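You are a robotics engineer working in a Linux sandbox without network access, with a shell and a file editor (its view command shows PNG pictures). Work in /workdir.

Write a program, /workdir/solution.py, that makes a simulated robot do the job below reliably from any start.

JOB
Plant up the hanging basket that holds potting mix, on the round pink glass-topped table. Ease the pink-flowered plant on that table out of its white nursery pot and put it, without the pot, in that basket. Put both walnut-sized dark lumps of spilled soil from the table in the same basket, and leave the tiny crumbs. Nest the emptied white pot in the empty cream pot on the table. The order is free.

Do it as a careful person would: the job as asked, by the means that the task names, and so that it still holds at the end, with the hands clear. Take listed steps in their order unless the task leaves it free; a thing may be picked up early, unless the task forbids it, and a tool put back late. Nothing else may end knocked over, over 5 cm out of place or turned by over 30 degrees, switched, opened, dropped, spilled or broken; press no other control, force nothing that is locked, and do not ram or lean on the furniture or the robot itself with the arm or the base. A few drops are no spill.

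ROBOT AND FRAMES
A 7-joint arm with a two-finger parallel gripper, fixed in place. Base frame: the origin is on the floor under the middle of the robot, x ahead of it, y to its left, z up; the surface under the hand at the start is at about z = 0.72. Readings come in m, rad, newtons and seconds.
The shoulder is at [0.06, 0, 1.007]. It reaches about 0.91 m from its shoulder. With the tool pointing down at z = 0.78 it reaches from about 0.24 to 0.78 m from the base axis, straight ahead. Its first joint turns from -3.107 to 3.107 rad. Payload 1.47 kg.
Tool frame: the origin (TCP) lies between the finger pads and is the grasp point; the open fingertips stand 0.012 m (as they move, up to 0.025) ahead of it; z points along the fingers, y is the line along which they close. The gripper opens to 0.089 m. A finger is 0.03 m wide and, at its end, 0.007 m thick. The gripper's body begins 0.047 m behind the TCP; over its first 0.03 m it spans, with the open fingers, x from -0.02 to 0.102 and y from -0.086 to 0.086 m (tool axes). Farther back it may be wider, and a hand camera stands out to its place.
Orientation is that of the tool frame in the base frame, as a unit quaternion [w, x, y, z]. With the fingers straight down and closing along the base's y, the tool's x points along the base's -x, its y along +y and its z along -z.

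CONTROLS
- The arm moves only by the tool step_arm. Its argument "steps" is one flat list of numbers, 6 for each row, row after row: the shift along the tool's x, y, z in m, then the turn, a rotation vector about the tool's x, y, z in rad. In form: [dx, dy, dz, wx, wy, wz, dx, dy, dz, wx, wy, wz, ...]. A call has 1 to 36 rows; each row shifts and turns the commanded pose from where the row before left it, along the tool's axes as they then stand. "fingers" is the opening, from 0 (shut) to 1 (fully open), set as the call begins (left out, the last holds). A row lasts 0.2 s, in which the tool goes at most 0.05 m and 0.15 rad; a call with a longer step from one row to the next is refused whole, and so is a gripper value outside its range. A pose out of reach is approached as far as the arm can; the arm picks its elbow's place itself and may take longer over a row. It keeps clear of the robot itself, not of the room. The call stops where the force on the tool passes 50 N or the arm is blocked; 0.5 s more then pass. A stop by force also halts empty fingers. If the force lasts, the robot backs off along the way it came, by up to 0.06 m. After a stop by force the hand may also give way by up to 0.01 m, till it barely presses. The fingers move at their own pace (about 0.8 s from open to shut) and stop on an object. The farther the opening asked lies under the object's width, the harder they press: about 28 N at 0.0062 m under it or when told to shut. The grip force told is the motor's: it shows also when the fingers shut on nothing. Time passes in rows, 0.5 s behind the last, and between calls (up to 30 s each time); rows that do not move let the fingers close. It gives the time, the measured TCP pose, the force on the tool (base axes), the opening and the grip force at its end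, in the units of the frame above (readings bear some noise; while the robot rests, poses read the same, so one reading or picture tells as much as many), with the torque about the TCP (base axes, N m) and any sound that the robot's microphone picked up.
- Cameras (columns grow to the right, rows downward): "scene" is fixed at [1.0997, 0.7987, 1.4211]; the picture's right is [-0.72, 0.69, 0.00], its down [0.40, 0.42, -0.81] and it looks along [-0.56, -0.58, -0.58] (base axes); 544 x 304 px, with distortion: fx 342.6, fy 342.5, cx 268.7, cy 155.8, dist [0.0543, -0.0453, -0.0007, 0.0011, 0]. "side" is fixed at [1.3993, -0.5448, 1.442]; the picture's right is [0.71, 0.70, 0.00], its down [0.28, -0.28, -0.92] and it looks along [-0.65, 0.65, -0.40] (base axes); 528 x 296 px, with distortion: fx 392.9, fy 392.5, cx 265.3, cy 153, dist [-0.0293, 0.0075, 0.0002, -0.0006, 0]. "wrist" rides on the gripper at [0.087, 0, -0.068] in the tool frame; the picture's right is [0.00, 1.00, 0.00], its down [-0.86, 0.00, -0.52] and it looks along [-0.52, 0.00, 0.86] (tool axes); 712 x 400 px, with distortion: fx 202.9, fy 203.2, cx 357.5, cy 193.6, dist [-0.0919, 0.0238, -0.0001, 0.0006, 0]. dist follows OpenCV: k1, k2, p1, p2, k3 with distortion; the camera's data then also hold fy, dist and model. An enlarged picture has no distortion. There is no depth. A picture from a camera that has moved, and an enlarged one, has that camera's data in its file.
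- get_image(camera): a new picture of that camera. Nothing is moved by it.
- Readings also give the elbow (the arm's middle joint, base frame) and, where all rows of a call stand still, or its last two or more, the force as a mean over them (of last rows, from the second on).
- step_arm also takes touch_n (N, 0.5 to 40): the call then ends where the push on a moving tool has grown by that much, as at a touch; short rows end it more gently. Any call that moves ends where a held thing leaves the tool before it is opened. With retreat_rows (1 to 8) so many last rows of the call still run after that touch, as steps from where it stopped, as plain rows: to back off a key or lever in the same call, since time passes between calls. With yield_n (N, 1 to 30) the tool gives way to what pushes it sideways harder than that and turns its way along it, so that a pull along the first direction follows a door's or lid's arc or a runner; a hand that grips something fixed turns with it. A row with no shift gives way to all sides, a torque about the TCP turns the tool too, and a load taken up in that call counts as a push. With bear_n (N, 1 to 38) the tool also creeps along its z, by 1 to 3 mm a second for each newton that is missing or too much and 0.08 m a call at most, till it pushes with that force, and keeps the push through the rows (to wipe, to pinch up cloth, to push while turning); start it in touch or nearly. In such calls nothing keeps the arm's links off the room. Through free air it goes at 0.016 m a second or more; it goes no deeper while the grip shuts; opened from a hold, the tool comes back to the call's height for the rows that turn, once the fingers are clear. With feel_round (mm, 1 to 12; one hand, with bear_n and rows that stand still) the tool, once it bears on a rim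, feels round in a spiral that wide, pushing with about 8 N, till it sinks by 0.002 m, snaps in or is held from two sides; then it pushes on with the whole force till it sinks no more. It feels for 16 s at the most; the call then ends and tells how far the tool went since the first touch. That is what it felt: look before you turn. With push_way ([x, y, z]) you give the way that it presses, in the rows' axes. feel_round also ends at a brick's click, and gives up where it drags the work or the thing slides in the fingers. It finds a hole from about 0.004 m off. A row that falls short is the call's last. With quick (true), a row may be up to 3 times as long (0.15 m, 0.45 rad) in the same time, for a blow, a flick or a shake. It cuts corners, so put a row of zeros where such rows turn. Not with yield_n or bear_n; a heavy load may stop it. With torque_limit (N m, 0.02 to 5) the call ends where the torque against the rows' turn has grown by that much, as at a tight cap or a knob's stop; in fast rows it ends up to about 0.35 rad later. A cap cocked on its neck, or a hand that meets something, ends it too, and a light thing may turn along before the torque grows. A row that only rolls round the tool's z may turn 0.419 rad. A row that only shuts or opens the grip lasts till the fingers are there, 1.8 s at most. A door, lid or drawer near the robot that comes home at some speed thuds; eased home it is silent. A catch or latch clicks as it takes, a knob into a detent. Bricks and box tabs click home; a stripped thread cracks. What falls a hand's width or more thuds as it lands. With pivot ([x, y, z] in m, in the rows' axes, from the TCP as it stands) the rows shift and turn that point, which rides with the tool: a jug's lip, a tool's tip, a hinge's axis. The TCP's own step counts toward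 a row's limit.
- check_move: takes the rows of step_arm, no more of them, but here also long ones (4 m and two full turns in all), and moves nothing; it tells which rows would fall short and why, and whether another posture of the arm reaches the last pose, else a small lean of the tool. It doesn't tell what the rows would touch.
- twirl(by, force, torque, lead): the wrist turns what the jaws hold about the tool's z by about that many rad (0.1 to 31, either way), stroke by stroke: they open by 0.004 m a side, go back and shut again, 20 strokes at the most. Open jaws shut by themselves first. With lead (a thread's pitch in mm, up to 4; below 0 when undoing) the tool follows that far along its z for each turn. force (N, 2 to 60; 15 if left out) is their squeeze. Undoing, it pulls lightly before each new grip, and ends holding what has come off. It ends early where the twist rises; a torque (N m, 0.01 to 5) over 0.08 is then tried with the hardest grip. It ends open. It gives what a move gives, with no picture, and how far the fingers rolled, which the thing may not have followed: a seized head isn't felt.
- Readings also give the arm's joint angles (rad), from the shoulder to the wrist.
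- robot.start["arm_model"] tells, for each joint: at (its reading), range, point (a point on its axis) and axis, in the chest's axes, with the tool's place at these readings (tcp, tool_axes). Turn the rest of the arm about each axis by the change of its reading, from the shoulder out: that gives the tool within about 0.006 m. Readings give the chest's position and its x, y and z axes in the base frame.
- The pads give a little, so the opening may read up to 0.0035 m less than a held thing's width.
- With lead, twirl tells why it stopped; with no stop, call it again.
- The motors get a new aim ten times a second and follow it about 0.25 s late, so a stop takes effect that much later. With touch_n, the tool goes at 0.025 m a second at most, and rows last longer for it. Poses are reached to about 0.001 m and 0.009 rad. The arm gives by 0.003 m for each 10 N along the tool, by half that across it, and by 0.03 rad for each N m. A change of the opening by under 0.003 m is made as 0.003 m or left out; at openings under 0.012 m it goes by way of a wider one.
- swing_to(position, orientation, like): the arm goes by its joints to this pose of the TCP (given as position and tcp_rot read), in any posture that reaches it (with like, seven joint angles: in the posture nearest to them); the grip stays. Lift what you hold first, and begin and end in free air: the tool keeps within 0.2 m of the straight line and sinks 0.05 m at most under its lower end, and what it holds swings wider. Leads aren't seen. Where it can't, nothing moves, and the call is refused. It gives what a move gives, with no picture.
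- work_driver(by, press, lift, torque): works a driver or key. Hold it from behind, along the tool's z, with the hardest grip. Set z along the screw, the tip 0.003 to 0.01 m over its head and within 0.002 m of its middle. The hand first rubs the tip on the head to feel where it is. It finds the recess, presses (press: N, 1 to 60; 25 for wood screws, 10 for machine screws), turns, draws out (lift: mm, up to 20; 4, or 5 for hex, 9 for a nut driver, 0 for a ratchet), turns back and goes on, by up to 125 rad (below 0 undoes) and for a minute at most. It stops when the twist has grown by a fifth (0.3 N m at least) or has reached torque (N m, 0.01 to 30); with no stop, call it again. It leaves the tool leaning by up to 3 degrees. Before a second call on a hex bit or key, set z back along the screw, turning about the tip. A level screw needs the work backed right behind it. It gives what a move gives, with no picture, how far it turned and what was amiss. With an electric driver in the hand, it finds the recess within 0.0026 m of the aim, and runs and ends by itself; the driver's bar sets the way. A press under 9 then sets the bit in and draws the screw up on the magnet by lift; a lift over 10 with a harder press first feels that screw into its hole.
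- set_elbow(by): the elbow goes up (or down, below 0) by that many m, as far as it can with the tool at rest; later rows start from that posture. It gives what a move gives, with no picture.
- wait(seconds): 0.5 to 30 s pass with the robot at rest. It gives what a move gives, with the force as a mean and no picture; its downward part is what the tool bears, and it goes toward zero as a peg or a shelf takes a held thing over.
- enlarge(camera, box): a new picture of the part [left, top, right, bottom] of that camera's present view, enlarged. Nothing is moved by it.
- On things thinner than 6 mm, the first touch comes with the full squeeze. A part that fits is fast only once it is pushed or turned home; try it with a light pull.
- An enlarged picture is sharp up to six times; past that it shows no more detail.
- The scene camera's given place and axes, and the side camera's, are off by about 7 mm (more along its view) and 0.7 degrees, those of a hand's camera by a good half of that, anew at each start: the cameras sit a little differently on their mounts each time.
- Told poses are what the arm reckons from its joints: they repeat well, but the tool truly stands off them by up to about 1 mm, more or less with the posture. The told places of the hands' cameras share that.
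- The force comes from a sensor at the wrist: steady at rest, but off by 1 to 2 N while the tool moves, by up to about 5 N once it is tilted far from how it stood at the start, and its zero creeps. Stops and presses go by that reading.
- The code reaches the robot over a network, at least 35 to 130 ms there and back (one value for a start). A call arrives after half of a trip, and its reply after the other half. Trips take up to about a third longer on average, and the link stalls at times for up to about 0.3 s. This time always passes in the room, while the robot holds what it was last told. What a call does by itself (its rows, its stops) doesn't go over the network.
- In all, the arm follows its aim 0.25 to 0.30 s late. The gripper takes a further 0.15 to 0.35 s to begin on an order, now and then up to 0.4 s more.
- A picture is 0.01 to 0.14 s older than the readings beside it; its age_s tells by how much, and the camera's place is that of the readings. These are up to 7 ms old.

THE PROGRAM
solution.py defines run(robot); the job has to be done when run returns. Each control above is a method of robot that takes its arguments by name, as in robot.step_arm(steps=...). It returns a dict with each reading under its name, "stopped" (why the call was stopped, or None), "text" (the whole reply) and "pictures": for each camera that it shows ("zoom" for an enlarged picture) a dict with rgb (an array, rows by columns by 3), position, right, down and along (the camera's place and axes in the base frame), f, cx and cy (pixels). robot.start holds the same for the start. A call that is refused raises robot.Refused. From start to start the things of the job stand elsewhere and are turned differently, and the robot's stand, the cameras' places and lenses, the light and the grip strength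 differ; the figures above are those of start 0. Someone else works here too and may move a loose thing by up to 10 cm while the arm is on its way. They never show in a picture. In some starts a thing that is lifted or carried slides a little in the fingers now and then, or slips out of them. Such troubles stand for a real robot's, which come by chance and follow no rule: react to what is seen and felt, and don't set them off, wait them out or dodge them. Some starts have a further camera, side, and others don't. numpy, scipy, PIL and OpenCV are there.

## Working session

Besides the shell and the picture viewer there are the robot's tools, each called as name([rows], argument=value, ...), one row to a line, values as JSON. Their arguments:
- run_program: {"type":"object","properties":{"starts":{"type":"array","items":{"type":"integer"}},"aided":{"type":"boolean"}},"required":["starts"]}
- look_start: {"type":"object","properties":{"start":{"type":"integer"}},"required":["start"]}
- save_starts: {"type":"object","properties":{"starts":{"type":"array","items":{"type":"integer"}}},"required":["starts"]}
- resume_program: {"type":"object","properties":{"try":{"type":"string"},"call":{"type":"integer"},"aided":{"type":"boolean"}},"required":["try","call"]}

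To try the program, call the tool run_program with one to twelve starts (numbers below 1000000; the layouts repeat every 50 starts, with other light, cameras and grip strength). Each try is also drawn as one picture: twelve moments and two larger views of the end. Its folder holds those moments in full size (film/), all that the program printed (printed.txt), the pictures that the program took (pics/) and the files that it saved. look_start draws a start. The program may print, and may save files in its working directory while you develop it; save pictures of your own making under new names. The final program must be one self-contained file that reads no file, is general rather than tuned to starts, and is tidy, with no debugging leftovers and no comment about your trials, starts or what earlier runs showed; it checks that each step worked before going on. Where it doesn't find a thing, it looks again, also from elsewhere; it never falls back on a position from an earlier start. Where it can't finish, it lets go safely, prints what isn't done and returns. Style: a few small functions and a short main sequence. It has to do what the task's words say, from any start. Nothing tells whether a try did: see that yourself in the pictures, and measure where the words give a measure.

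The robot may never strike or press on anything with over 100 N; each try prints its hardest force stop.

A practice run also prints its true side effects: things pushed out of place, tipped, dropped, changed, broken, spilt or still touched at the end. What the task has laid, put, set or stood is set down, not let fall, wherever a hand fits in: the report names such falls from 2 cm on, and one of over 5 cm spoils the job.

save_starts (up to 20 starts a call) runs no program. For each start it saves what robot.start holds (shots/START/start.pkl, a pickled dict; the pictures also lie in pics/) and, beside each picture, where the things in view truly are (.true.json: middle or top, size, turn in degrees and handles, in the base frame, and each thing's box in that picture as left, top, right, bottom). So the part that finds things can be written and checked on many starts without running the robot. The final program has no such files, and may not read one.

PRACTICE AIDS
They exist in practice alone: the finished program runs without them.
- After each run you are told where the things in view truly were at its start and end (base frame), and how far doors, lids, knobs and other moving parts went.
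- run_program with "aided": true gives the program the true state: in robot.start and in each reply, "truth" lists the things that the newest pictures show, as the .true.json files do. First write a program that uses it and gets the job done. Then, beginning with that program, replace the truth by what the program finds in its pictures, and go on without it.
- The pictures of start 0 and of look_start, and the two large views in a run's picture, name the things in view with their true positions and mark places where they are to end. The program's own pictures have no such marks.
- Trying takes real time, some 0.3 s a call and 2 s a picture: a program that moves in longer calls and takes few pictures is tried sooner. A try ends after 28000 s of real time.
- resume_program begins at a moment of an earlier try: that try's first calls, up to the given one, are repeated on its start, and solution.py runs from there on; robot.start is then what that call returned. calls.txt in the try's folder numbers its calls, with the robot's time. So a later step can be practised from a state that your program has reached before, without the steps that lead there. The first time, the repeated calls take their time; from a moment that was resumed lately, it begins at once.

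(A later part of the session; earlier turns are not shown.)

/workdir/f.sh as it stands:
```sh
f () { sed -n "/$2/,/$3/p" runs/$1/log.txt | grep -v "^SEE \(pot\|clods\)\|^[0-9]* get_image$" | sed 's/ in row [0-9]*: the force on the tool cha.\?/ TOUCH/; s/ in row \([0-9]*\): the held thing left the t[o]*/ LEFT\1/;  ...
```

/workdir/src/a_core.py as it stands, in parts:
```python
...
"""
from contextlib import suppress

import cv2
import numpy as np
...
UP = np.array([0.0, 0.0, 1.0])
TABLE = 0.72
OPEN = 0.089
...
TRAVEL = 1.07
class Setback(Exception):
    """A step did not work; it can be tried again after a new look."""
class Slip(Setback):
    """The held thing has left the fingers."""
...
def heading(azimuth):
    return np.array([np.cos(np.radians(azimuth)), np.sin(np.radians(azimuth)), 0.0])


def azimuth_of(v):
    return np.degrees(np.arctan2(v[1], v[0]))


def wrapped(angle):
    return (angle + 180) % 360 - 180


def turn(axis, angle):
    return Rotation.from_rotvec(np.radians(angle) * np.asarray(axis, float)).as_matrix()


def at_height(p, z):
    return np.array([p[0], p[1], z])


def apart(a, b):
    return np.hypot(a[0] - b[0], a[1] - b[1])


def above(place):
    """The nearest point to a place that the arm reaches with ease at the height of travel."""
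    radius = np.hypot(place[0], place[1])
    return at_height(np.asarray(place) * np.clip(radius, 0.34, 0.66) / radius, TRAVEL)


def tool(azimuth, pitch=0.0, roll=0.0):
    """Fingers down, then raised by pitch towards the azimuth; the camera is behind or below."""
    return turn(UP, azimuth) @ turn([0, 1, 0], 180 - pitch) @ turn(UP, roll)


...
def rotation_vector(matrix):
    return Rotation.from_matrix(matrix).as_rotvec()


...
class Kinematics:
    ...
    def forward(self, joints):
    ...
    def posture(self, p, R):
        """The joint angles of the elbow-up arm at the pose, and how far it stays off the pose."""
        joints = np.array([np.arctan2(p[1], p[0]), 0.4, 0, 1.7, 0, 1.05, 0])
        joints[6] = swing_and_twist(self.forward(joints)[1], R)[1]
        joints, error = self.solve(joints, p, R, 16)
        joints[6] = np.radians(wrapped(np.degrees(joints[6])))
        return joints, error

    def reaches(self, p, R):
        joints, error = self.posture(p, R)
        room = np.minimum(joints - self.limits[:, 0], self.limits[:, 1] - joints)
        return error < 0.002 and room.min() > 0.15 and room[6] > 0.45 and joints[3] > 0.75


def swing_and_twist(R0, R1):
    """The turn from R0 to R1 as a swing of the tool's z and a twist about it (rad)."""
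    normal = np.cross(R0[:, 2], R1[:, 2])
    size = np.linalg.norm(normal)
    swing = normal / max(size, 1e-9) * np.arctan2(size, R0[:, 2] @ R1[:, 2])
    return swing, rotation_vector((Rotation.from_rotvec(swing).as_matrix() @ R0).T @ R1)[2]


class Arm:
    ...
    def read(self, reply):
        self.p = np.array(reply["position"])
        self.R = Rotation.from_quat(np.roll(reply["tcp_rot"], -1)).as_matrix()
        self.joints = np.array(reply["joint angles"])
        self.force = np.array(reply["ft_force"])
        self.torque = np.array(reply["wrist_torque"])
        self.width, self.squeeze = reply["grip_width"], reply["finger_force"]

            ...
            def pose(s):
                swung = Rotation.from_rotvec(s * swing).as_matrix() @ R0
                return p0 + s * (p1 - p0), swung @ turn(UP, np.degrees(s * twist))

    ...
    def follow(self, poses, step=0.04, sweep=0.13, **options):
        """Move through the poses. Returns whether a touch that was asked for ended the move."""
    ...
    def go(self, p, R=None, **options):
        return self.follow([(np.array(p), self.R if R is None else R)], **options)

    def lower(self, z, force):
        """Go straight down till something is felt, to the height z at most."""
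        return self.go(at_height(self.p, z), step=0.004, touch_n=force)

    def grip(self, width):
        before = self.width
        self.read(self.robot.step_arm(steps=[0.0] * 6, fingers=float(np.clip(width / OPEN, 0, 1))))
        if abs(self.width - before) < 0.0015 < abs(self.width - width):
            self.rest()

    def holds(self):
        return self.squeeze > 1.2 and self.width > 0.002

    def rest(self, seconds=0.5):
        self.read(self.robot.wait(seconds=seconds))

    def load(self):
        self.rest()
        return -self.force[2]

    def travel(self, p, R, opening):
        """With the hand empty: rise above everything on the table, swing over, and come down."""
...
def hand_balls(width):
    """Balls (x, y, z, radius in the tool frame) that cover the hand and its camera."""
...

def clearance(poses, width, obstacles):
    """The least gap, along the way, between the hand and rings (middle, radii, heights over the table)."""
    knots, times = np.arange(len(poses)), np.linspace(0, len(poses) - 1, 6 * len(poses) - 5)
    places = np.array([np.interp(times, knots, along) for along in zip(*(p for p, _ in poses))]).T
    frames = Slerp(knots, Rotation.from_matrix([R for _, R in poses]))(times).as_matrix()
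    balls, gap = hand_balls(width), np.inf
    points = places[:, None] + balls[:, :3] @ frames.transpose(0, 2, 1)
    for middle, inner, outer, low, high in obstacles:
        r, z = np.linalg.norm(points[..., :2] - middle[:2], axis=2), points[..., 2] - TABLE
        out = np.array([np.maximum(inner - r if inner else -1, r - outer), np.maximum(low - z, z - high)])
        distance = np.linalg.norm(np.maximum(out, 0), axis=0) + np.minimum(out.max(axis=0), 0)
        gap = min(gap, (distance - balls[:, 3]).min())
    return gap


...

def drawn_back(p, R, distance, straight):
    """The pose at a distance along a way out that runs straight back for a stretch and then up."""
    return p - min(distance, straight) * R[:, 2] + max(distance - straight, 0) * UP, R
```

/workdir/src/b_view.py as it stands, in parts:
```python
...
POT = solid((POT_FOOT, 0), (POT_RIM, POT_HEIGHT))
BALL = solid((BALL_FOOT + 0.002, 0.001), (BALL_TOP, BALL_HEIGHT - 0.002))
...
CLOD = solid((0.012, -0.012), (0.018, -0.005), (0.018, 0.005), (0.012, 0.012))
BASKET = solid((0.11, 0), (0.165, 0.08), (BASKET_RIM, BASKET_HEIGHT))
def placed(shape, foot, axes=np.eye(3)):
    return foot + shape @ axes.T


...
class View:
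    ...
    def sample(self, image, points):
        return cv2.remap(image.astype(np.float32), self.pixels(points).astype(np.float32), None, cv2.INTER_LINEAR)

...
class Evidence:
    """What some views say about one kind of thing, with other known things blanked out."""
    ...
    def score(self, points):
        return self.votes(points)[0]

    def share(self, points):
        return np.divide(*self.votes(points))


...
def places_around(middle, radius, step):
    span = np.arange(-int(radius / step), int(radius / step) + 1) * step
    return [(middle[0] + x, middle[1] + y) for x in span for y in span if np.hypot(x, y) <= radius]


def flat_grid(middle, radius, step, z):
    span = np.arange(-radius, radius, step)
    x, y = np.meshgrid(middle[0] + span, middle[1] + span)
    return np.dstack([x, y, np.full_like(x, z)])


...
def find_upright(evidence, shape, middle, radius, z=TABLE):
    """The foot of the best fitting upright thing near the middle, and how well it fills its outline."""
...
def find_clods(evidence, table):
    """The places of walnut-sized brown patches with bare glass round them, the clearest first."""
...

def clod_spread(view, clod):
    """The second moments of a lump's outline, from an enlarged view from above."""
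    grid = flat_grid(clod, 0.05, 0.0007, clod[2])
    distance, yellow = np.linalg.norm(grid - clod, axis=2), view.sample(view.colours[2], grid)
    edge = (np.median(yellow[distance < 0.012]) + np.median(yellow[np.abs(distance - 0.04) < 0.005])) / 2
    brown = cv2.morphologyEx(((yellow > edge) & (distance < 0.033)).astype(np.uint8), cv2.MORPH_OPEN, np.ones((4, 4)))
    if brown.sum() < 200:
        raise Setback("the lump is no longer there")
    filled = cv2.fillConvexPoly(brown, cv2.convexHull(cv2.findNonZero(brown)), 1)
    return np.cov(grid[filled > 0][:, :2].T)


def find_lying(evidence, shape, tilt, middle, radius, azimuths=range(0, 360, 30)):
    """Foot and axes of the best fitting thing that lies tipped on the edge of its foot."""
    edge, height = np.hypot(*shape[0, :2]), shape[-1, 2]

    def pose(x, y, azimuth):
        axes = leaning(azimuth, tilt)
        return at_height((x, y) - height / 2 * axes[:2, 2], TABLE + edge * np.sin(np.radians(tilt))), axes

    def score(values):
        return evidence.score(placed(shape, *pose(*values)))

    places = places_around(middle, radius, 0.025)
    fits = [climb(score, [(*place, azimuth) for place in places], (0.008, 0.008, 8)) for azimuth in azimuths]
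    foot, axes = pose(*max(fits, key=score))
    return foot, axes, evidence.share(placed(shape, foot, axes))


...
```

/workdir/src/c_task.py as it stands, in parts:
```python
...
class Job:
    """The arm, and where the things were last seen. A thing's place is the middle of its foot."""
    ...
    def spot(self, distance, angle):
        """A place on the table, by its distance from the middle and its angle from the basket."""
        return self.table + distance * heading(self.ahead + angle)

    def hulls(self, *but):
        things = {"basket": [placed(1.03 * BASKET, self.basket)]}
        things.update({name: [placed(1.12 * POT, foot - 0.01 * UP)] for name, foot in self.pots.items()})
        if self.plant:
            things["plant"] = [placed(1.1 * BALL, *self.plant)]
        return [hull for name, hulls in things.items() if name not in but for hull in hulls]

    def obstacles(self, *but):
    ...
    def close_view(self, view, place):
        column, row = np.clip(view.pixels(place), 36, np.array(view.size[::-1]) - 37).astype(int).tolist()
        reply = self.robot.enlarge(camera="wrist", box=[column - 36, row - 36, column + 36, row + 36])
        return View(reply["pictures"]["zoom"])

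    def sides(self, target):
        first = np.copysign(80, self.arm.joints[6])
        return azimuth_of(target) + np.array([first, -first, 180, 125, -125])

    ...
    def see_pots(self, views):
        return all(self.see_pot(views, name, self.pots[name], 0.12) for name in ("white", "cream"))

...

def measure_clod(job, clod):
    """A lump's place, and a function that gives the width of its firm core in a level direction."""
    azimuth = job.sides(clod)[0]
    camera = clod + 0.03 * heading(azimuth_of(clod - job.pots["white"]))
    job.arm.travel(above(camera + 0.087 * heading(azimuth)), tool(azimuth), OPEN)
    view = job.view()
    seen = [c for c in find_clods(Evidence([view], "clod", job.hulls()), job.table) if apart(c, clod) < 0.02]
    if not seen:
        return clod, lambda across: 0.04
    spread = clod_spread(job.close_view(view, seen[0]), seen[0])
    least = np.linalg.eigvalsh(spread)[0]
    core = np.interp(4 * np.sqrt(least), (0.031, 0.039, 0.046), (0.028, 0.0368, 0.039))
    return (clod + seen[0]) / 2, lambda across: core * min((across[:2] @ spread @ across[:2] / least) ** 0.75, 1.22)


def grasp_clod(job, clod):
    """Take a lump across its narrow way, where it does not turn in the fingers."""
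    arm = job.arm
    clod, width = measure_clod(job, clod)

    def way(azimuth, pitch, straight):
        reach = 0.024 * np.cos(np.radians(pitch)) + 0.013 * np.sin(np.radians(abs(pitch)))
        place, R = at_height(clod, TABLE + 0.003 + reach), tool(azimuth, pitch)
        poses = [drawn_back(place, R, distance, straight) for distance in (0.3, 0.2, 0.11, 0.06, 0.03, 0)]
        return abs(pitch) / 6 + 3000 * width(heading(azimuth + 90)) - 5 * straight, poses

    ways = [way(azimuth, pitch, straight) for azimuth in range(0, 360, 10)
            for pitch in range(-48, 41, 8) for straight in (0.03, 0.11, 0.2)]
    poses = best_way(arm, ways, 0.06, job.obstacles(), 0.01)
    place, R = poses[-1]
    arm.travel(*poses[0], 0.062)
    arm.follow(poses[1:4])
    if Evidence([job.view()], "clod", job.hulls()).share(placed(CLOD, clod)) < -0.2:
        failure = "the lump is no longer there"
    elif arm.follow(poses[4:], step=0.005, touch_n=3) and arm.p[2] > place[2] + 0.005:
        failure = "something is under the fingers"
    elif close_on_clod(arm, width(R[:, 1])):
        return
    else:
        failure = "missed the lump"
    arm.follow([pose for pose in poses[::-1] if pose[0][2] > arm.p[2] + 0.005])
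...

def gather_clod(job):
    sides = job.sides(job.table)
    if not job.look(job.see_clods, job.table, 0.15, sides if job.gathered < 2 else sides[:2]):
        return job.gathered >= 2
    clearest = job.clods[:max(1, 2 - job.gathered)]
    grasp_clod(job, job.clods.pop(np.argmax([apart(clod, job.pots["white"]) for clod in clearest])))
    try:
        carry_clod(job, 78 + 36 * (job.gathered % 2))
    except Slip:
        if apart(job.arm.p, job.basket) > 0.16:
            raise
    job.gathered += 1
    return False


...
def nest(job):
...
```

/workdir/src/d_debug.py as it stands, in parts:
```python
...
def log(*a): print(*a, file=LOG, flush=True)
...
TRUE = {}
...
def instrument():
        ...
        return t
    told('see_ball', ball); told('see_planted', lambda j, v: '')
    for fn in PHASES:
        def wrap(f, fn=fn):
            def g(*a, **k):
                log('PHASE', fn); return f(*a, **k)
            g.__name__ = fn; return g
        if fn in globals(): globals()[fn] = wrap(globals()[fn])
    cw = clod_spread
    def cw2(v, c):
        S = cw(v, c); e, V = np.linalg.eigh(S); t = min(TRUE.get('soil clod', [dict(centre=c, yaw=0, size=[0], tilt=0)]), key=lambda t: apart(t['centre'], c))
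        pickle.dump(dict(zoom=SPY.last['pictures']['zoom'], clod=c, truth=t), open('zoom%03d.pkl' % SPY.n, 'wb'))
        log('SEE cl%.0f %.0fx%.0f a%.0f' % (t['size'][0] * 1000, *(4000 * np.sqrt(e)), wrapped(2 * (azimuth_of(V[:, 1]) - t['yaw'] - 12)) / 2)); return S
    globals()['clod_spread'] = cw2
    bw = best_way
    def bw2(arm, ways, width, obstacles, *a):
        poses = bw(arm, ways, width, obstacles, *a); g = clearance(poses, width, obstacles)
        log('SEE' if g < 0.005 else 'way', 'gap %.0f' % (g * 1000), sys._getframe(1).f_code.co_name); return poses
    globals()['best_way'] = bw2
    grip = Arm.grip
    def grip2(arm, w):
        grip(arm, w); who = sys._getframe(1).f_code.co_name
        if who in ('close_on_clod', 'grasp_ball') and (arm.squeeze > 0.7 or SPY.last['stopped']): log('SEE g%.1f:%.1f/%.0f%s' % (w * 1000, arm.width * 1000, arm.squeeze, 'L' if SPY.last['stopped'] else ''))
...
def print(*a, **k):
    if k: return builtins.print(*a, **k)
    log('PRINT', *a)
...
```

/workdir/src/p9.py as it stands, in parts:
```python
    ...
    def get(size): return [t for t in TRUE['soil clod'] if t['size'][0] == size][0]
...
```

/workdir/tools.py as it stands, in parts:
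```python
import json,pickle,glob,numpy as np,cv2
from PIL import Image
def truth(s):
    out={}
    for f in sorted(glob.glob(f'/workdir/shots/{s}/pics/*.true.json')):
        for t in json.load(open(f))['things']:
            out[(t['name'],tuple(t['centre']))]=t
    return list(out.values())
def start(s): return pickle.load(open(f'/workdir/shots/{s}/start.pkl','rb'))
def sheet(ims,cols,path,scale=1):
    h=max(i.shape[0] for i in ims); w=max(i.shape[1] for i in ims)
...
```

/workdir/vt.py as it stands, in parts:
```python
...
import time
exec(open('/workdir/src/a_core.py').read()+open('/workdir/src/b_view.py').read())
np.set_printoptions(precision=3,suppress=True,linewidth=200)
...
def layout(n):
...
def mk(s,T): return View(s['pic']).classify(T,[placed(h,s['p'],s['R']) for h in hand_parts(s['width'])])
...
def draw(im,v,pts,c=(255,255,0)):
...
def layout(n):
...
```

```bash
cd /workdir; rm -rf src_ctx10; cp -r src src_ctx10; python3 - <<'E'
import re
s=open('src/a_core.py').read()
old=s[s.index("    def reaches(self, p, R):"):s.index("def swing_and_twist")]
s=s.replace(old,'''    def reaches(self, p, R, obstacles):
        """Whether the arm holds the pose away from its stops, with its forearm clear of the obstacles."""
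        joints, error = self.posture(p, R)
        room = np.minimum(joints - self.limits[:, 0], self.limits[:, 1] - joints)
        _, _, points, axes = self.forward(joints)
        forearm = points[4] - np.outer([0, 0.07, 0.14], axes[4])
        return (error < 0.002 and room.min() > 0.25 and joints[3] > 0.75 and joints[5] > 0.2
                and least_gap(forearm, 0.055, obstacles) > 0)


''')
old=s[s.index("def clearance("):s.index("def drawn_back")]
s=s.replace(old,'''def least_gap(points, radii, obstacles):
    """The least gap between balls and obstacles, which are rings: (middle, radii, heights over the table)."""
    gap = np.inf
    for middle, inner, outer, low, high in obstacles:
        r, z = np.linalg.norm(points[..., :2] - middle[:2], axis=-1), points[..., 2] - TABLE
        out = np.array([np.maximum(inner - r if inner else -1, r - outer), np.maximum(low - z, z - high)])
        distance = np.linalg.norm(np.maximum(out, 0), axis=0) + np.minimum(out.max(axis=0), 0)
        gap = min(gap, (distance - radii).min())
    return gap


def clearance(poses, width, obstacles):
    """The least gap between the hand and the obstacles on the way through the poses."""
    knots, times = np.arange(len(poses)), np.linspace(0, len(poses) - 1, 6 * len(poses) - 5)
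    places = np.array([np.interp(times, knots, along) for along in zip(*(p for p, _ in poses))]).T
    frames = Slerp(knots, Rotation.from_matrix([R for _, R in poses]))(times).as_matrix()
    balls = hand_balls(width)
    return least_gap(places[:, None] + balls[:, :3] @ frames.transpose(0, 2, 1), balls[:, 3], obstacles)


def best_way(arm, ways, width, obstacles, enough, in_hand=False):
    """Of (cost, poses) pairs, the reachable poses that best weigh cost against room (in mm)."""
    gaps = [clearance(poses, width, obstacles) for _, poses in ways]
    ranks = [cost - 1000 * (min(gap, enough) + 3 * min(gap, 0)) for (cost, _), gap in zip(ways, gaps)]
    for k in np.argsort(ranks):
        poses = ways[k][1]
        if (in_hand or gaps[k] > -0.008) and all(arm.kinematics.reaches(*pose, obstacles) for pose in poses[:0:-1]):
            return poses
    raise Setback("there is no room for the hand")


''')
open('src/a_core.py','w').write(s)

s=open('src/b_view.py').read()
old=s[s.index("def clod_spread"):s.index("def find_lying")]
s=s.replace(old,'''def clod_outline(view, clod):
    """A lump's narrow and long widths and the azimuth of its length, from an enlarged view from above."""
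    grid = flat_grid(clod, 0.05, 0.0007, clod[2])
    distance, yellow = np.linalg.norm(grid - clod, axis=2), cv2.blur(view.sample(view.colours[2], grid), (2, 2))
    edge = 0.25 * np.median(yellow[distance < 0.012]) + 0.75 * np.percentile(yellow[np.abs(distance - 0.04) < 0.005], 65)
    brown = cv2.morphologyEx(((yellow > edge) & (distance < 0.035)).astype(np.uint8), cv2.MORPH_OPEN, np.ones((4, 4)))
    if brown.sum() < 200:
        raise Setback("the lump is no longer there")
    patch = max(cv2.findContours(brown, cv2.RETR_EXTERNAL, cv2.CHAIN_APPROX_NONE)[0], key=cv2.contourArea)
    points = grid[cv2.fillConvexPoly(0 * brown, cv2.convexHull(patch), 1) > 0]
    slant = (view.origin - clod)[:2] / (view.origin - clod)[2]
    spreads, ways = np.linalg.eigh(np.cov(points[:, :2].T) - 0.007 ** 2 * np.outer(slant, slant))
    return 4 * np.sqrt(spreads), azimuth_of(ways[:, 1])


''')
open('src/b_view.py','w').write(s)

s=open('src/c_task.py').read()
old=s[s.index("def measure_clod"):s.index("def gather_clod")]
s=s.replace(old,'''def measure_clod(job, clod):
    """A lump's place, the narrow and long widths of its firm core, and the azimuth of its length."""
    def merit(camera):
        sight = np.linspace(clod, camera, 12)[1:]
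        return min(least_gap(sight, 0, job.obstacles()), 0.04) - 0.1 * apart(camera, clod)

    camera = max((at_height(place, TRAVEL + 0.07) for place in places_around(clod, 0.15, 0.03)), key=merit)
    azimuth = job.sides(clod)[0]
    job.arm.travel(above(camera + 0.087 * heading(azimuth)), tool(azimuth), OPEN)
    view = job.view()
    seen = [c for c in find_clods(Evidence([view], "clod", job.hulls()), job.table) if apart(c, clod) < 0.02]
    clod = (clod + seen[0]) / 2 if seen else clod
    widths, length = clod_outline(job.close_view(view, clod), clod)
    return clod, np.interp(widths, (0.0335, 0.04, 0.0485, 0.0535), (0.0265, 0.0372, 0.039, 0.046)), length


def grasp_clod(job, clod):
    """Take a lump across its narrow way if the hand has room for that, or else across its length."""
    arm = job.arm
    clod, widths, length = measure_clod(job, clod)

    def way(quarter, askew, pitch, straight):
        reach = 0.024 * np.cos(np.radians(pitch)) + 0.013 * np.sin(np.radians(abs(pitch)))
        place, R = at_height(clod, TABLE + 0.003 + reach), tool(length + 90 * quarter + askew, pitch)
        poses = [drawn_back(place, R, distance, straight) for distance in (0.3, 0.2, 0.11, 0.06, 0.03, 0)]
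        return 18 * (quarter % 2) + askew / 5 + abs(pitch) / 6 - 5 * straight, poses

    ways = [way(*choice) for choice in product(range(4), (5, 15, 25, 35), range(-48, 41, 8), (0.03, 0.11, 0.2))]
    poses = best_way(arm, ways, 0.06, job.obstacles(), 0.01)
    place, R = poses[-1]
    arm.travel(*poses[0], 0.062)
    arm.follow(poses[1:4])
    if Evidence([job.view()], "clod", job.hulls()).share(placed(CLOD, clod)) < -0.2:
        failure = "the lump is no longer there"
    elif arm.follow(poses[4:], step=0.005, touch_n=3) and arm.p[2] > place[2] + 0.005:
        failure = "something is under the fingers"
    elif close_on_clod(arm, widths[int(abs(R[:, 1] @ heading(length)) > 0.7)]):
        return
    else:
        failure = "missed the lump"
    arm.grip(0.055)
    arm.follow([pose for pose in poses[::-1] if pose[0][2] > arm.p[2] + 0.005])
    raise Setback(failure)


def close_on_clod(arm, width):
    """Jaws that stop just short of their aim jolt a lump apart, so the aim lies well under its width."""
    arm.grip(width + 0.007)
    opening = width - 0.0052
    while opening > 0.015:
        arm.grip(opening)
        short = arm.width - opening
        if short > 0.002 and arm.squeeze > 3:
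            return True
        opening -= 0.0032 if arm.squeeze > 0.9 else 0.0045
    return False


def carry_clod(job, angle):
    """Carry the lump gently and low towards the basket, over its rim, and down onto the mix."""
    arm, place = job.arm, job.basket + 0.098 * heading(job.lane + angle)
    start, R, azimuth = arm.p + 0.006 * UP, arm.R, azimuth_of(-arm.R[:, 0])

    def way_over(straight, share, gate, z, by):
        back = start - straight * R[:, 2]
        low = at_height(back, max(back[2], TABLE + 0.06))
        near = low + share * at_height(job.spot(0.14, 218) - low, 0)
        poses = [(p, R) for p in (start, back, low, near, at_height(near, z))]
        poses.append((at_height(job.spot(*gate), z), tool(azimuth + by)))
        return 20 * straight - 3 * share + 40 * z + 10 * gate[0] + abs(by) / 30, poses

    def way_in(azimuth, pitch):
        poses = [over[-1]] + [(at_height(place, z), tool(azimuth, pitch)) for z in (0.92, 0.88, 0.825)]
        return abs(pitch) / 10 + np.linalg.norm(rotation_vector(poses[0][1].T @ poses[1][1])) / 2, poses

    choices = product((0.024, 0.11, 0.2), (0, 0.3, 0.6, 1), ((0.05, 240), (0.12, 260)), (0.93, 1.01), (0, 45, -45))
    over = best_way(arm, [way_over(*choice) for choice in choices], 0.04, job.obstacles(), 0.012, True)
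    choices = product(range(0, 360, 15), range(-24, 37, 12))
    down = best_way(arm, [way_in(*choice) for choice in choices], 0.055, job.obstacles(), 0.008, True)
    arm.follow(over[:-1], step=0.013)
    arm.follow(down[:-1], step=0.03)
    if not arm.holds():
        raise Slip("the fingers are empty")
    for _ in range(2):
        arm.lower(0.8, 1.2)
        arm.rest(1)
    arm.grip(arm.width + 0.01)
    arm.go(*down[1])


''')
open('src/c_task.py','w').write(s)
s=open('src/a_core.py').read().replace("from contextlib import suppress\n","from contextlib import suppress\nfrom itertools import product\n"); open('src/a_core.py','w').write(s)
s=open('src/d_debug.py').read()
old=s[s.index("    cw = clod_spread"):s.index("    bw = best_way")]
s=s.replace(old,'''    cw = clod_outline
    def cw2(v, c):
        e, a = cw(v, c); t = min(TRUE.get('soil clod', [dict(centre=c, yaw=0, size=[0], tilt=0)]), key=lambda t: apart(t['centre'], c))
        pickle.dump(dict(zoom=SPY.last['pictures']['zoom'], clod=c, truth=t), open('zoom%03d.pkl' % SPY.n, 'wb'))
        log('SEE cl%.0f %.0fx%.0f a%.0f%s' % (t['size'][0] * 1000, *(1000 * e), wrapped(2 * (a - t['yaw'])) / 2, ' t%d' % t['tilt'] if t['tilt'] > 9 else '')); return e, a
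    globals()['clod_outline'] = cw2
''')
open('src/d_debug.py','w').write(s)
E
cat ta.py | head -40
```

```text
from vt import *
ims=[]
for f in sorted(glob.glob('runs/091_start22/zoom*.pkl'))[:5]+sorted(glob.glob('runs/091_start15/zoom*.pkl'))[:4]+sorted(glob.glob('runs/091_start16/zoom*.pkl'))[:2]+sorted(glob.glob('runs/091_start14/zoom*.pkl'))[:1]:
    z=pickle.load(open(f,'rb')); t=z['truth']; print(f[5:],{k:t[k] for k in t if k not in ('name','box','centre')})
    im=z['zoom']['rgb']; h=im.shape[0]; ims.append(cv2.resize(np.clip((im/255.)**0.6*255,0,255).astype(np.uint8)[h//5:-h//5,h//5:-h//5],(300,300)))
sheet(ims,4,'v/a.png')
```

```bash
cd /workdir; cat > tw.py <<'E'
from vt import *
import sys
exec(open('/workdir/src/c_task.py').read())
class Stop(Exception): pass
class FA:
    def travel(s,*a): raise Stop
    def follow(s,*a,**k): raise Stop
bw=best_way; got=[]
def best_way(arm,ways,width,obstacles,*a):
    p=bw(arm,ways,width,obstacles,*a); got.append((p,clearance(p,width,obstacles))); return p
rng=np.random.default_rng(0); out=[]
from multiprocessing import Pool
def one(n):
    L=layout(n%50); job=Job.__new__(Job); job.arm=arm=FA(); arm.kinematics=Kinematics(pickle.load(open('shots/%d/start.pkl'%(n%50),'rb'))); rng=np.random.default_rng(n)
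    job.table,job.basket=L['T'],L['B']; job.ahead=azimuth_of(L['B']-L['T']); job.lane=azimuth_of(L['B'])+42; job.pots=dict(white=L['P'],cream=L['C']); job.plant=(L['P'],np.eye(3))
    C=[t for t in truth(n%50) if t['name']=='soil clod']; res=[]
    for t in C:
        c=at_height(t['centre'],TABLE+0.015); job.clods=[at_height(u['centre'],0.735) for u in C if u is not t]; yaw=t['yaw']
        while n>=50:
            c=at_height(t['centre'],TABLE+0.015)+rng.uniform(0.05,0.1)*heading(rng.uniform(0,360)); yaw=rng.uniform(0,360)
            if apart(c,L['T'])<0.28 and apart(c,L['P'])>0.1 and apart(c,L['C'])>0.085 and apart(c,L['B'])>0.21 and all(apart(c,u)>0.06 for u in job.clods): break
        globals()['measure_clod']=lambda j,cl:(c,(0.038,0.046),yaw); got.clear(); t0=time.time()
        try: grasp_clod(job,c)
        except Stop: pass
        except Setback: res.append('%d NOROOM dP%.0f dC%.0f'%(n,apart(c,L['P'])*1e3,apart(c,L['C'])*1e3)); continue
        arm.p,arm.R=got[0][0][-1]; dev=(azimuth_of(-arm.R[:,0])-yaw)%180
        try: carry_clod(job,78)
        except Stop: pass
        except Setback: res.append('%d NOCARRY %d'%(n,len(got))); continue
        g=[x[1]*1e3 for x in got]
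        res.append(('%d dP%.0f dC%.0f dev%.0f p%.0f gaps %.0f %.0f %.0f t%.1f'%(n,apart(c,L['P'])*1e3,apart(c,L['C'])*1e3,dev,np.degrees(np.arccos(-arm.R[2,2])),*g,time.time()-t0)) if min(g)<0 or dev>60 else 'ok %d %.1f'%(round(dev),time.time()-t0))
    return res
with Pool(4) as P: R=[r for x in P.map(one,range(100)) for r in x]
print('\n'.join(r for r in R if r[:2]!='ok')); ok=[r.split() for r in R if r[:2]=='ok']; print(len(ok),np.unique([int(r[1]) for r in ok],return_counts=True),max(float(r[2]) for r in ok))
E
nproc; time python3 tw.py
```

```text
2
6 dP119 dC196 dev125 p40 gaps 1 -2 -5 t1.7
6 dP201 dC110 dev5 p48 gaps 5 12 -5 t1.8
7 dP171 dC140 dev125 p48 gaps 17 16 8 t1.6
9 dP183 dC134 dev95 p40 gaps 10 14 3 t1.6
12 dP152 dC205 dev25 p40 gaps 12 10 -5 t1.8
12 dP233 dC148 dev5 p0 gaps 31 33 -5 t1.6
14 dP153 dC158 dev125 p40 gaps 11 12 3 t1.7
15 dP177 dC136 dev15 p16 gaps 15 16 -5 t1.9
15 dP289 dC123 dev5 p0 gaps 11 11 -5 t1.8
20 dP134 dC177 dev125 p24 gaps -2 -4 -5 t1.8
20 dP198 dC197 dev5 p16 gaps 15 13 -5 t1.7
24 dP126 dC227 dev95 p40 gaps 22 20 13 t1.5
28 dP254 dC171 dev5 p0 gaps 64 13 -5 t1.8
28 dP134 dC179 dev95 p40 gaps 5 13 -5 t1.7
31 dP157 dC295 dev5 p24 gaps 17 15 -5 t1.7
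31 dP161 dC150 dev15 p48 gaps 11 11 -5 t1.8
33 dP287 dC94 dev95 p16 gaps 17 15 12 t1.6
34 dP181 dC188 dev5 p8 gaps 12 16 -3 t1.7
34 dP158 dC155 dev15 p24 gaps 1 10 -3 t1.8
36 dP146 dC271 dev95 p24 gaps 12 11 12 t1.7
38 dP137 dC227 dev5 p32 gaps 7 5 -5 t1.8
38 dP278 dC123 dev5 p0 gaps 16 18 -5 t1.8
39 dP201 dC112 dev5 p0 gaps -0 4 12 t1.4
39 dP124 dC187 dev95 p40 gaps 12 9 12 t1.4
41 dP189 dC148 dev5 p8 gaps 18 15 -3 t1.7
41 dP143 dC173 dev125 p32 gaps 10 8 -3 t1.7
44 dP153 dC195 dev5 p24 gaps -1 1 13 t1.4
44 dP165 dC146 dev105 p48 gaps 14 11 13 t1.3
45 dP214 dC148 dev5 p0 gaps 20 12 -5 t1.8
45 dP128 dC189 dev15 p40 gaps 4 1 -5 t1.6
48 dP246 dC122 dev35 p0 gaps 9 14 -5 t1.7
48 dP152 dC181 dev35 p40 gaps 13 11 -5 t1.8
53 NOROOM dP250 dC93
54 dP181 dC141 dev125 p16 gaps 6 6 3 t1.6
55 dP123 dC188 dev95 p40 gaps 10 13 12 t1.4
56 dP152 dC207 dev5 p24 gaps 18 16 -5 t1.6
56 dP224 dC125 dev5 p0 gaps 16 16 -5 t1.8
57 NOROOM dP112 dC205
61 dP116 dC255 dev95 p40 gaps 13 10 9 t1.2
61 dP202 dC136 dev125 p48 gaps -5 0 8 t1.5
62 dP194 dC241 dev5 p0 gaps 12 14 -5 t1.8
62 dP220 dC204 dev5 pnan gaps 10 17 -5 t1.8
65 dP220 dC124 dev5 p0 gaps 17 13 -5 t1.8
65 dP338 dC174 dev5 p0 gaps 50 12 -5 t1.7
70 dP192 dC122 dev5 p8 gaps 5 7 -5 t1.7
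70 dP233 dC138 dev5 p0 gaps 12 13 -5 t1.7
71 dP182 dC148 dev115 p16 gaps -1 2 17 t1.5
72 dP227 dC88 dev105 p16 gaps -7 -5 12 t1.5
73 dP107 dC211 dev35 p40 gaps -5 -9 12 t1.4
73 dP229 dC86 dev125 p8 gaps -5 -3 17 t1.5
74 dP168 dC159 dev95 p16 gaps 2 5 13 t1.5
76 dP199 dC122 dev5 p0 gaps -2 -2 12 t1.4
78 dP163 dC206 dev25 p40 gaps 12 12 -5 t1.8
78 NOROOM dP106 dC236
81 dP132 dC230 dev5 p32 gaps 12 10 -5 t1.8
81 dP213 dC101 dev35 p8 gaps -6 -2 -5 t1.9
82 dP112 dC329 dev95 p40 gaps 10 8 13 t1.4
82 dP216 dC113 dev95 p32 gaps 12 17 13 t1.6
83 dP227 dC100 dev125 p16 gaps 15 17 12 t1.6
84 dP265 dC146 dev5 p0 gaps 32 31 -3 t1.6
84 dP157 dC186 dev25 p40 gaps 7 9 -3 t1.2
85 dP114 dC268 dev95 p40 gaps 9 6 3 t1.2
86 dP117 dC204 dev5 p32 gaps -1 -3 12 t0.8
86 NOROOM dP209 dC134
88 dP184 dC255 dev5 p8 gaps 17 17 -5 t0.8
88 dP226 dC116 dev5 p16 gaps 10 15 -5 t0.8
90 dP184 dC142 dev95 p16 gaps 5 5 8 t0.7
91 dP252 dC106 dev35 p16 gaps 6 10 -3 t1.3
91 dP201 dC110 dev95 p48 gaps 8 14 -3 t1.1
92 dP209 dC108 dev95 p32 gaps 11 15 12 t1.1
93 dP103 dC292 dev5 p40 gaps 2 -1 12 t0.9
95 dP290 dC115 dev5 p8 gaps 21 20 -5 t0.8
95 NOROOM dP104 dC215
96 dP217 dC95 dev95 p48 gaps 1 6 13 t0.7
97 dP115 dC204 dev35 p40 gaps -3 -7 12 t0.7
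98 dP220 dC173 dev5 p0 gaps 8 17 -5 t1.3
98 dP189 dC127 dev5 p0 gaps 9 9 -5 t1.3
99 dP103 dC209 dev35 p40 gaps -4 -8 12 t1.0
122 (array([ 5, 15, 25, 35]), array([85, 16, 11, 10])) 1.9/workdir/tw.py:31: RuntimeWarning: invalid value encountered in arccos
  res.append(('%d dP%.0f dC%.0f dev%.0f p%.0f gaps %.0f %.0f %.0f t%.1f'%(n,apart(c,L['P'])*1e3,apart(c,L['C'])*1e3,dev,np.degrees(np.arccos(-arm.R[2,2])),*g,time.time()-t0)) if min(g)<0 or dev>60 else 'ok %d %.1f'%(round(dev),time.time()-t0))

real	1m16.342s
user	2m29.404s
sys	0m0.307s
```

```bash
cd /workdir; python3 - <<'E'
s=open('src/c_task.py').read()
old=s[s.index("    def way_in(azimuth, pitch):"):s.index("    choices = product((0.024")]
s=s.replace(old,'''    def way_in(azimuth, lean):
        R = turn(heading(azimuth_of(place) - 90), lean) @ tool(azimuth)
        poses = [over[-1]] + [(at_height(place, z), R) for z in (0.92, 0.88, 0.825)]
        return lean / 10 + np.linalg.norm(rotation_vector(over[-1][1].T @ R)) / 2, poses

''')
s=s.replace("product(range(0, 360, 15), range(-24, 37, 12))","product(range(0, 360, 15), range(0, 33, 8))")
s=s.replace("job.basket + 0.098 * heading(job.lane + angle)","job.basket + 0.092 * heading(job.lane + angle)")
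s=s.replace("carry_clod(job, 78 + 36 * (job.gathered % 2))","carry_clod(job, 84 + 36 * (job.gathered % 2))")
s=s.replace("range(-48, 41, 8), (0.03, 0.11, 0.2))]","range(-56, 49, 8), (0.03, 0.11, 0.2))]")
open('src/c_task.py','w').write(s)
s=open('src/a_core.py').read()
s=s.replace("gaps[k] > -0.008","gaps[k] > -0.016")
open('src/a_core.py','w').write(s)
E
sed -i 's/carry_clod(job,78)/carry_clod(job,84)/; s/if min(g)<0 or dev>60 else/if min(g)<-2 else/' tw.py; python3 tw.py 2>/dev/null
```

```text
20 dP134 dC177 dev125 p24 gaps -2 -4 16 t1.6
53 dP250 dC93 dev15 p0 gaps -13 -11 11 t1.5
57 dP112 dC205 dev115 p40 gaps -10 -6 17 t1.7
61 dP202 dC136 dev15 p16 gaps -11 -4 8 t1.6
72 dP227 dC88 dev25 p8 gaps -11 -11 15 t1.9
73 dP107 dC211 dev15 p48 gaps -2 -5 13 t1.6
73 dP229 dC86 dev5 p8 gaps -10 -8 15 t1.7
78 dP106 dC236 dev95 p48 gaps -9 -11 9 t1.4
81 dP213 dC101 dev35 p8 gaps -6 -2 16 t1.7
85 dP114 dC268 dev5 p48 gaps 2 -2 17 t1.2
86 dP117 dC204 dev5 p32 gaps -1 -3 13 t0.7
86 dP209 dC134 dev5 p8 gaps -14 -12 13 t0.7
188 (array([  5,  15,  25,  35,  95, 105, 115, 125]), array([118,  21,  14,  13,  13,   2,   2,   5])) 2.0
```

```bash
cd /workdir; cat > ta.py <<'E'
from vt import *
ims=[]
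for run in ('091_start14','091_start16','091_start21','090_start17','090_start18','090_start19'):
    fs=sorted(glob.glob('runs/%s/snap*see_pots.pkl'%run))[:2]; S=[pickle.load(open(f,'rb')) for f in fs]
    if not S: continue
    T=S[0]['table']; V=[mk(s,T) for s in S]; s=S[0]
    hulls=[placed(1.03*BASKET,s['basket']),placed(1.12*POT,s['pots']['cream']-0.01*UP),placed(1.1*BALL,*s['plant'])]
    ev=Evidence(V,'pot',hulls); near=s['pots']['white']; t0=time.time()
    f,sh=find_upright(ev,POT,near,0.15); f2,ax,sh2=find_lying(ev,POT,82.5,near,0.15)
    t=[t for t in S[1]['truth'] if t['name']=='pink calibrachoa nursery pot'][0]
    print(run,'up %.0f %.2f'%(ev.score(placed(POT,f)),sh),'lying %.0f %.2f'%(ev.score(placed(POT,f2,ax)),sh2),'az %.0f'%azimuth_of(ax[:,2]),f2+0.061*ax[:,2]-t['centre'],t['tilt'],'%.1fs'%(time.time()-t0))
    if run=='091_start14':
        for s,v in zip(S,V): ims.append(draw(s['pic']['rgb'].copy(),v,placed(POT,f2,ax)))
    if run in('091_start16','091_start21'):
        s=pickle.load(open(sorted(glob.glob('runs/%s/snap*nest.pkl'%run))[0],'rb')); v=mk(s,T); ims.append(draw(s['pic']['rgb'].copy(),v,placed(POT,s['pots']['cream'])))
sheet(ims,2,'v/a.png')
E
python3 ta.py
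```

```text
091_start14 up 4978 0.65 lying 6855 0.89 az 101 [-0.001 -0.003 -0.001] 83 1.3s
091_start16 up 2936 0.38 lying 1328 0.17 az 12 [-0.032  0.069 -0.016] 0 1.1s
091_start21 up 3430 0.44 lying 1845 0.24 az -100 [-0.007  0.026 -0.016] 0 1.3s
090_start17 up 3446 0.44 lying 1355 0.18 az -128 [-0.003  0.    -0.016] 0 0.9s
090_start18 up 3627 0.47 lying 1862 0.25 az -129 [-0.005  0.001 -0.016] 0 1.1s
090_start19 up 3278 0.42 lying 1824 0.24 az -102 [-0.007  0.024 -0.016] 0 1.2s
```

View /workdir/v/a.png

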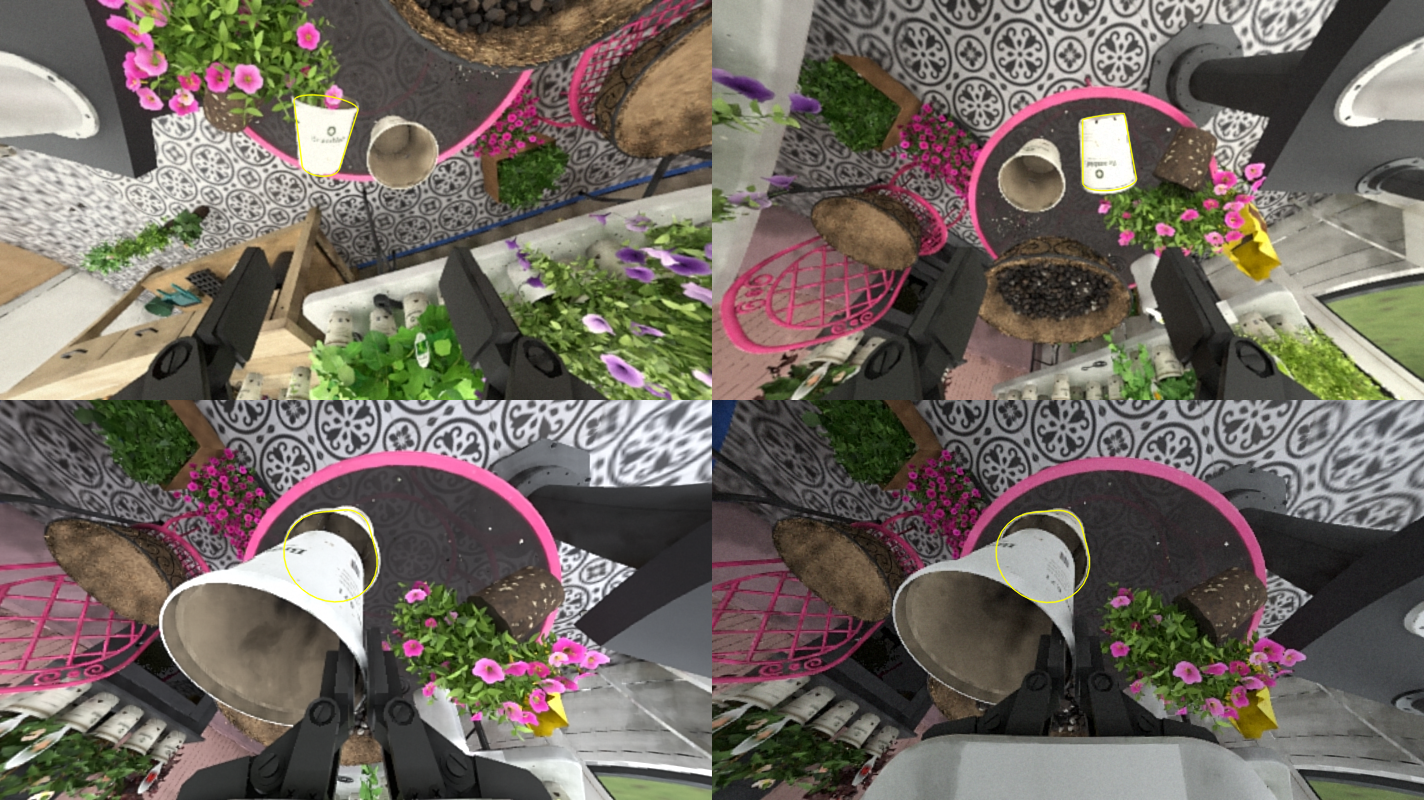

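```bash
cd /workdir; . ./f.sh; for r in 091_start16 091_start21 090_start19; do f $r "PHASE stand_pot" "PHASE pinch" 3 120; f $r "PHASE pinch_pot" "PHASE grasp_ball" 16 120 | grep "w[0-9]\.[0-9]/\|w20"; done; f 091_start16 "PHASE grasp_ball" "END" 60 140 | grep -v "^SEE\|^[0-9]* get_im"
```

```text
PHASE stand_pot
119 (542 84 756) F0,1,0 w83.2/12 TOUCH pot(539 101 782 t0 y167)
120 (542 84 756) F-0,1,0 w88.8/0 
140 (490 86 840) F0,-0,0 w6.7/21 
141 (490 85 981) F-0,0,-0 w6.7/21  pot(538 98 922 t0 y167)
142 (625 152 982) F0,-0,0 w6.7/21  pot(674 165 923 t0 y167)
143 (625 151 982) F-0,0,0 w6.7/21 
145 (624 151 916) F0,0,0 w6.7/21  pot(673 165 857 t1 y167)
146 (625 151 876) F-0,0,1 w6.7/21 TOUCHpot(673 165 818 t1 y167)
PHASE stand_pot
119 (543 20 760) F2,2,-1 w82.0/11 TOUCH pot(541 27 788 t11 y173)
120 (543 20 761) F2,2,-1 w88.8/0  pot(541 27 781 t0 y174)
140 (493 12 840) F0,0,0 w6.4/28 
141 (493 12 981) F0,0,-0 w6.4/27  pot(541 24 922 t0 y171)
142 (624 80 981) F-0,0,-0 w6.4/27  pot(672 92 922 t1 y172)
143 (623 79 980) F-0,0,-0 w6.4/27 
145 (623 78 916) F-0,0,-0 w6.4/26  pot(672 90 857 t0 y172)
146 (623 78 877) F-0,0,0 w6.4/27 TOUCHpot(672 91 818 t0 y172)
PHASE stand_pot
153 (548 12 756) F-0,0,0 w80.8/9 TOUCH pot(543 37 782 t0 y162) sh[-11]
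154 (548 12 756) F-0,0,1 w88.8/0  sh[-11]
175 (497 19 839) F-0,0,0 w6.0/28  pot(543 34 781 t0 y158) sh[-11]
176 (497 18 980) F-0,0,-0 w6.0/27  pot(543 34 922 t1 y158) sh[-11]
177 (624 75 986) F-1,0,-0 w6.0/27  pot(671 92 928 t1 y158) sh[-11]
178 (623 75 986) F-0,0,-0 w6.0/27  sh[-11]
180 (624 74 916) F-0,1,-0 w6.0/28  pot(671 90 858 t1 y158) sh[-11]
181 (623 74 875) F-1,0,1 w6.0/27 TOUCHpot(670 89 817 t0 y158) sh[-11]
PHASE grasp_ball
158 (396 75 1070) F-0,0,0 w88.8/0 
159 (395 74 837) F-1,0,1 w88.8/0 
160 (396 74 837) F-0,0,0 w88.8/0 
162 (381 118 789) F-0,0,0 w88.8/0 
163 (412 182 781) F-1,-0,-0 w88.5/0  pl(404 183 769 t70 y-45) sh[-17, -14]
164 (412 182 781) F0,-0,0 w82.9/6  pl(402 186 769 t70 y-45) sh[-13, -13]
165 (411 183 782) F0,-1,0 w82.9/20  sh[-13, -13]
166 (411 183 782) F0,-1,1 w82.9/20  sh[-13, -13]
PHASE bed_in
167 (376 148 877) F-0,1,-3 w82.9/20  pl(377 161 868 t5 y-45) sh[-13]
168 (376 148 969) F-1,1,-3 w82.0/19  pl(377 162 959 t9 y-51)
169 (665 576 970) F-1,0,-3 w80.9/17  pl(667 590 960 t10 y-56)
170 (663 587 913) F-1,0,-4 w80.4/20  pl(665 601 902 t22 y-53)
171 (663 586 912) F-0,0,-3 w80.4/21 
172 (664 586 883) F0,1,-2 w80.4/20 TOUCHpl(666 600 872 t22 y-53)
173 (664 586 883) F-0,1,-2 w80.4/20 
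174 (664 586 878) F0,0,-1 w80.4/20 TOUCH pl(666 601 867 t22 y-53)
175 (664 586 878) F-0,1,-1 w80.4/20 
176 (663 586 874) F0,1,-0 w80.4/21  pl(666 600 863 t22 y-53)
177 (664 586 868) F0,-0,1 w80.4/20  pl(667 600 857 t22 y-53) sh[-14]
178 (663 585 864) F-1,1,2 w80.4/21  pl(666 599 853 t22 y-54) cl49(569 487 808 t49 y161) cl41(569 509 794 t60 y-46) sh[-17]
179 (663 584 860) F0,0,2 w80.4/21  pl(666 598 849 t22 y-54) sh[-19]
180 (663 583 856) F-0,1,5 w80.4/21  sh[-22]
181 (663 580 852) F-0,1,8 w80.4/21  pl(666 593 843 t20 y-54) cl49(569 486 809 t46 y161) sh[-24]
182 (663 580 854) F0,1,1 w88.8/0  pl(668 592 849 t18 y-53) sh[-11]
183 (655 540 847) F-0,2,2 w88.8/0  pl(671 590 848 t19 y-50)
184 (648 501 877) F-0,1,-0 w88.8/0 
185 (645 482 922) F-0,1,0 w88.8/0 
186 (638 452 982) F-1,1,0 w88.8/0 
187 (632 422 1102) F-1,0,0 w88.8/0 
188 (572 330 1072) F-0,0,0 w88.8/0 
189 (571 330 1069) F-0,0,0 w88.8/0 
190 (571 330 1068) F-1,0,0 w88.8/0 
192 (473 460 1071) F-0,0,0 w88.8/0 
193 (472 460 1069) F-0,0,0 w88.8/0 
194 (472 461 1070) F-0,0,0 w88.8/0 
END tilt 19 [0.17 0.27 0.95]
```

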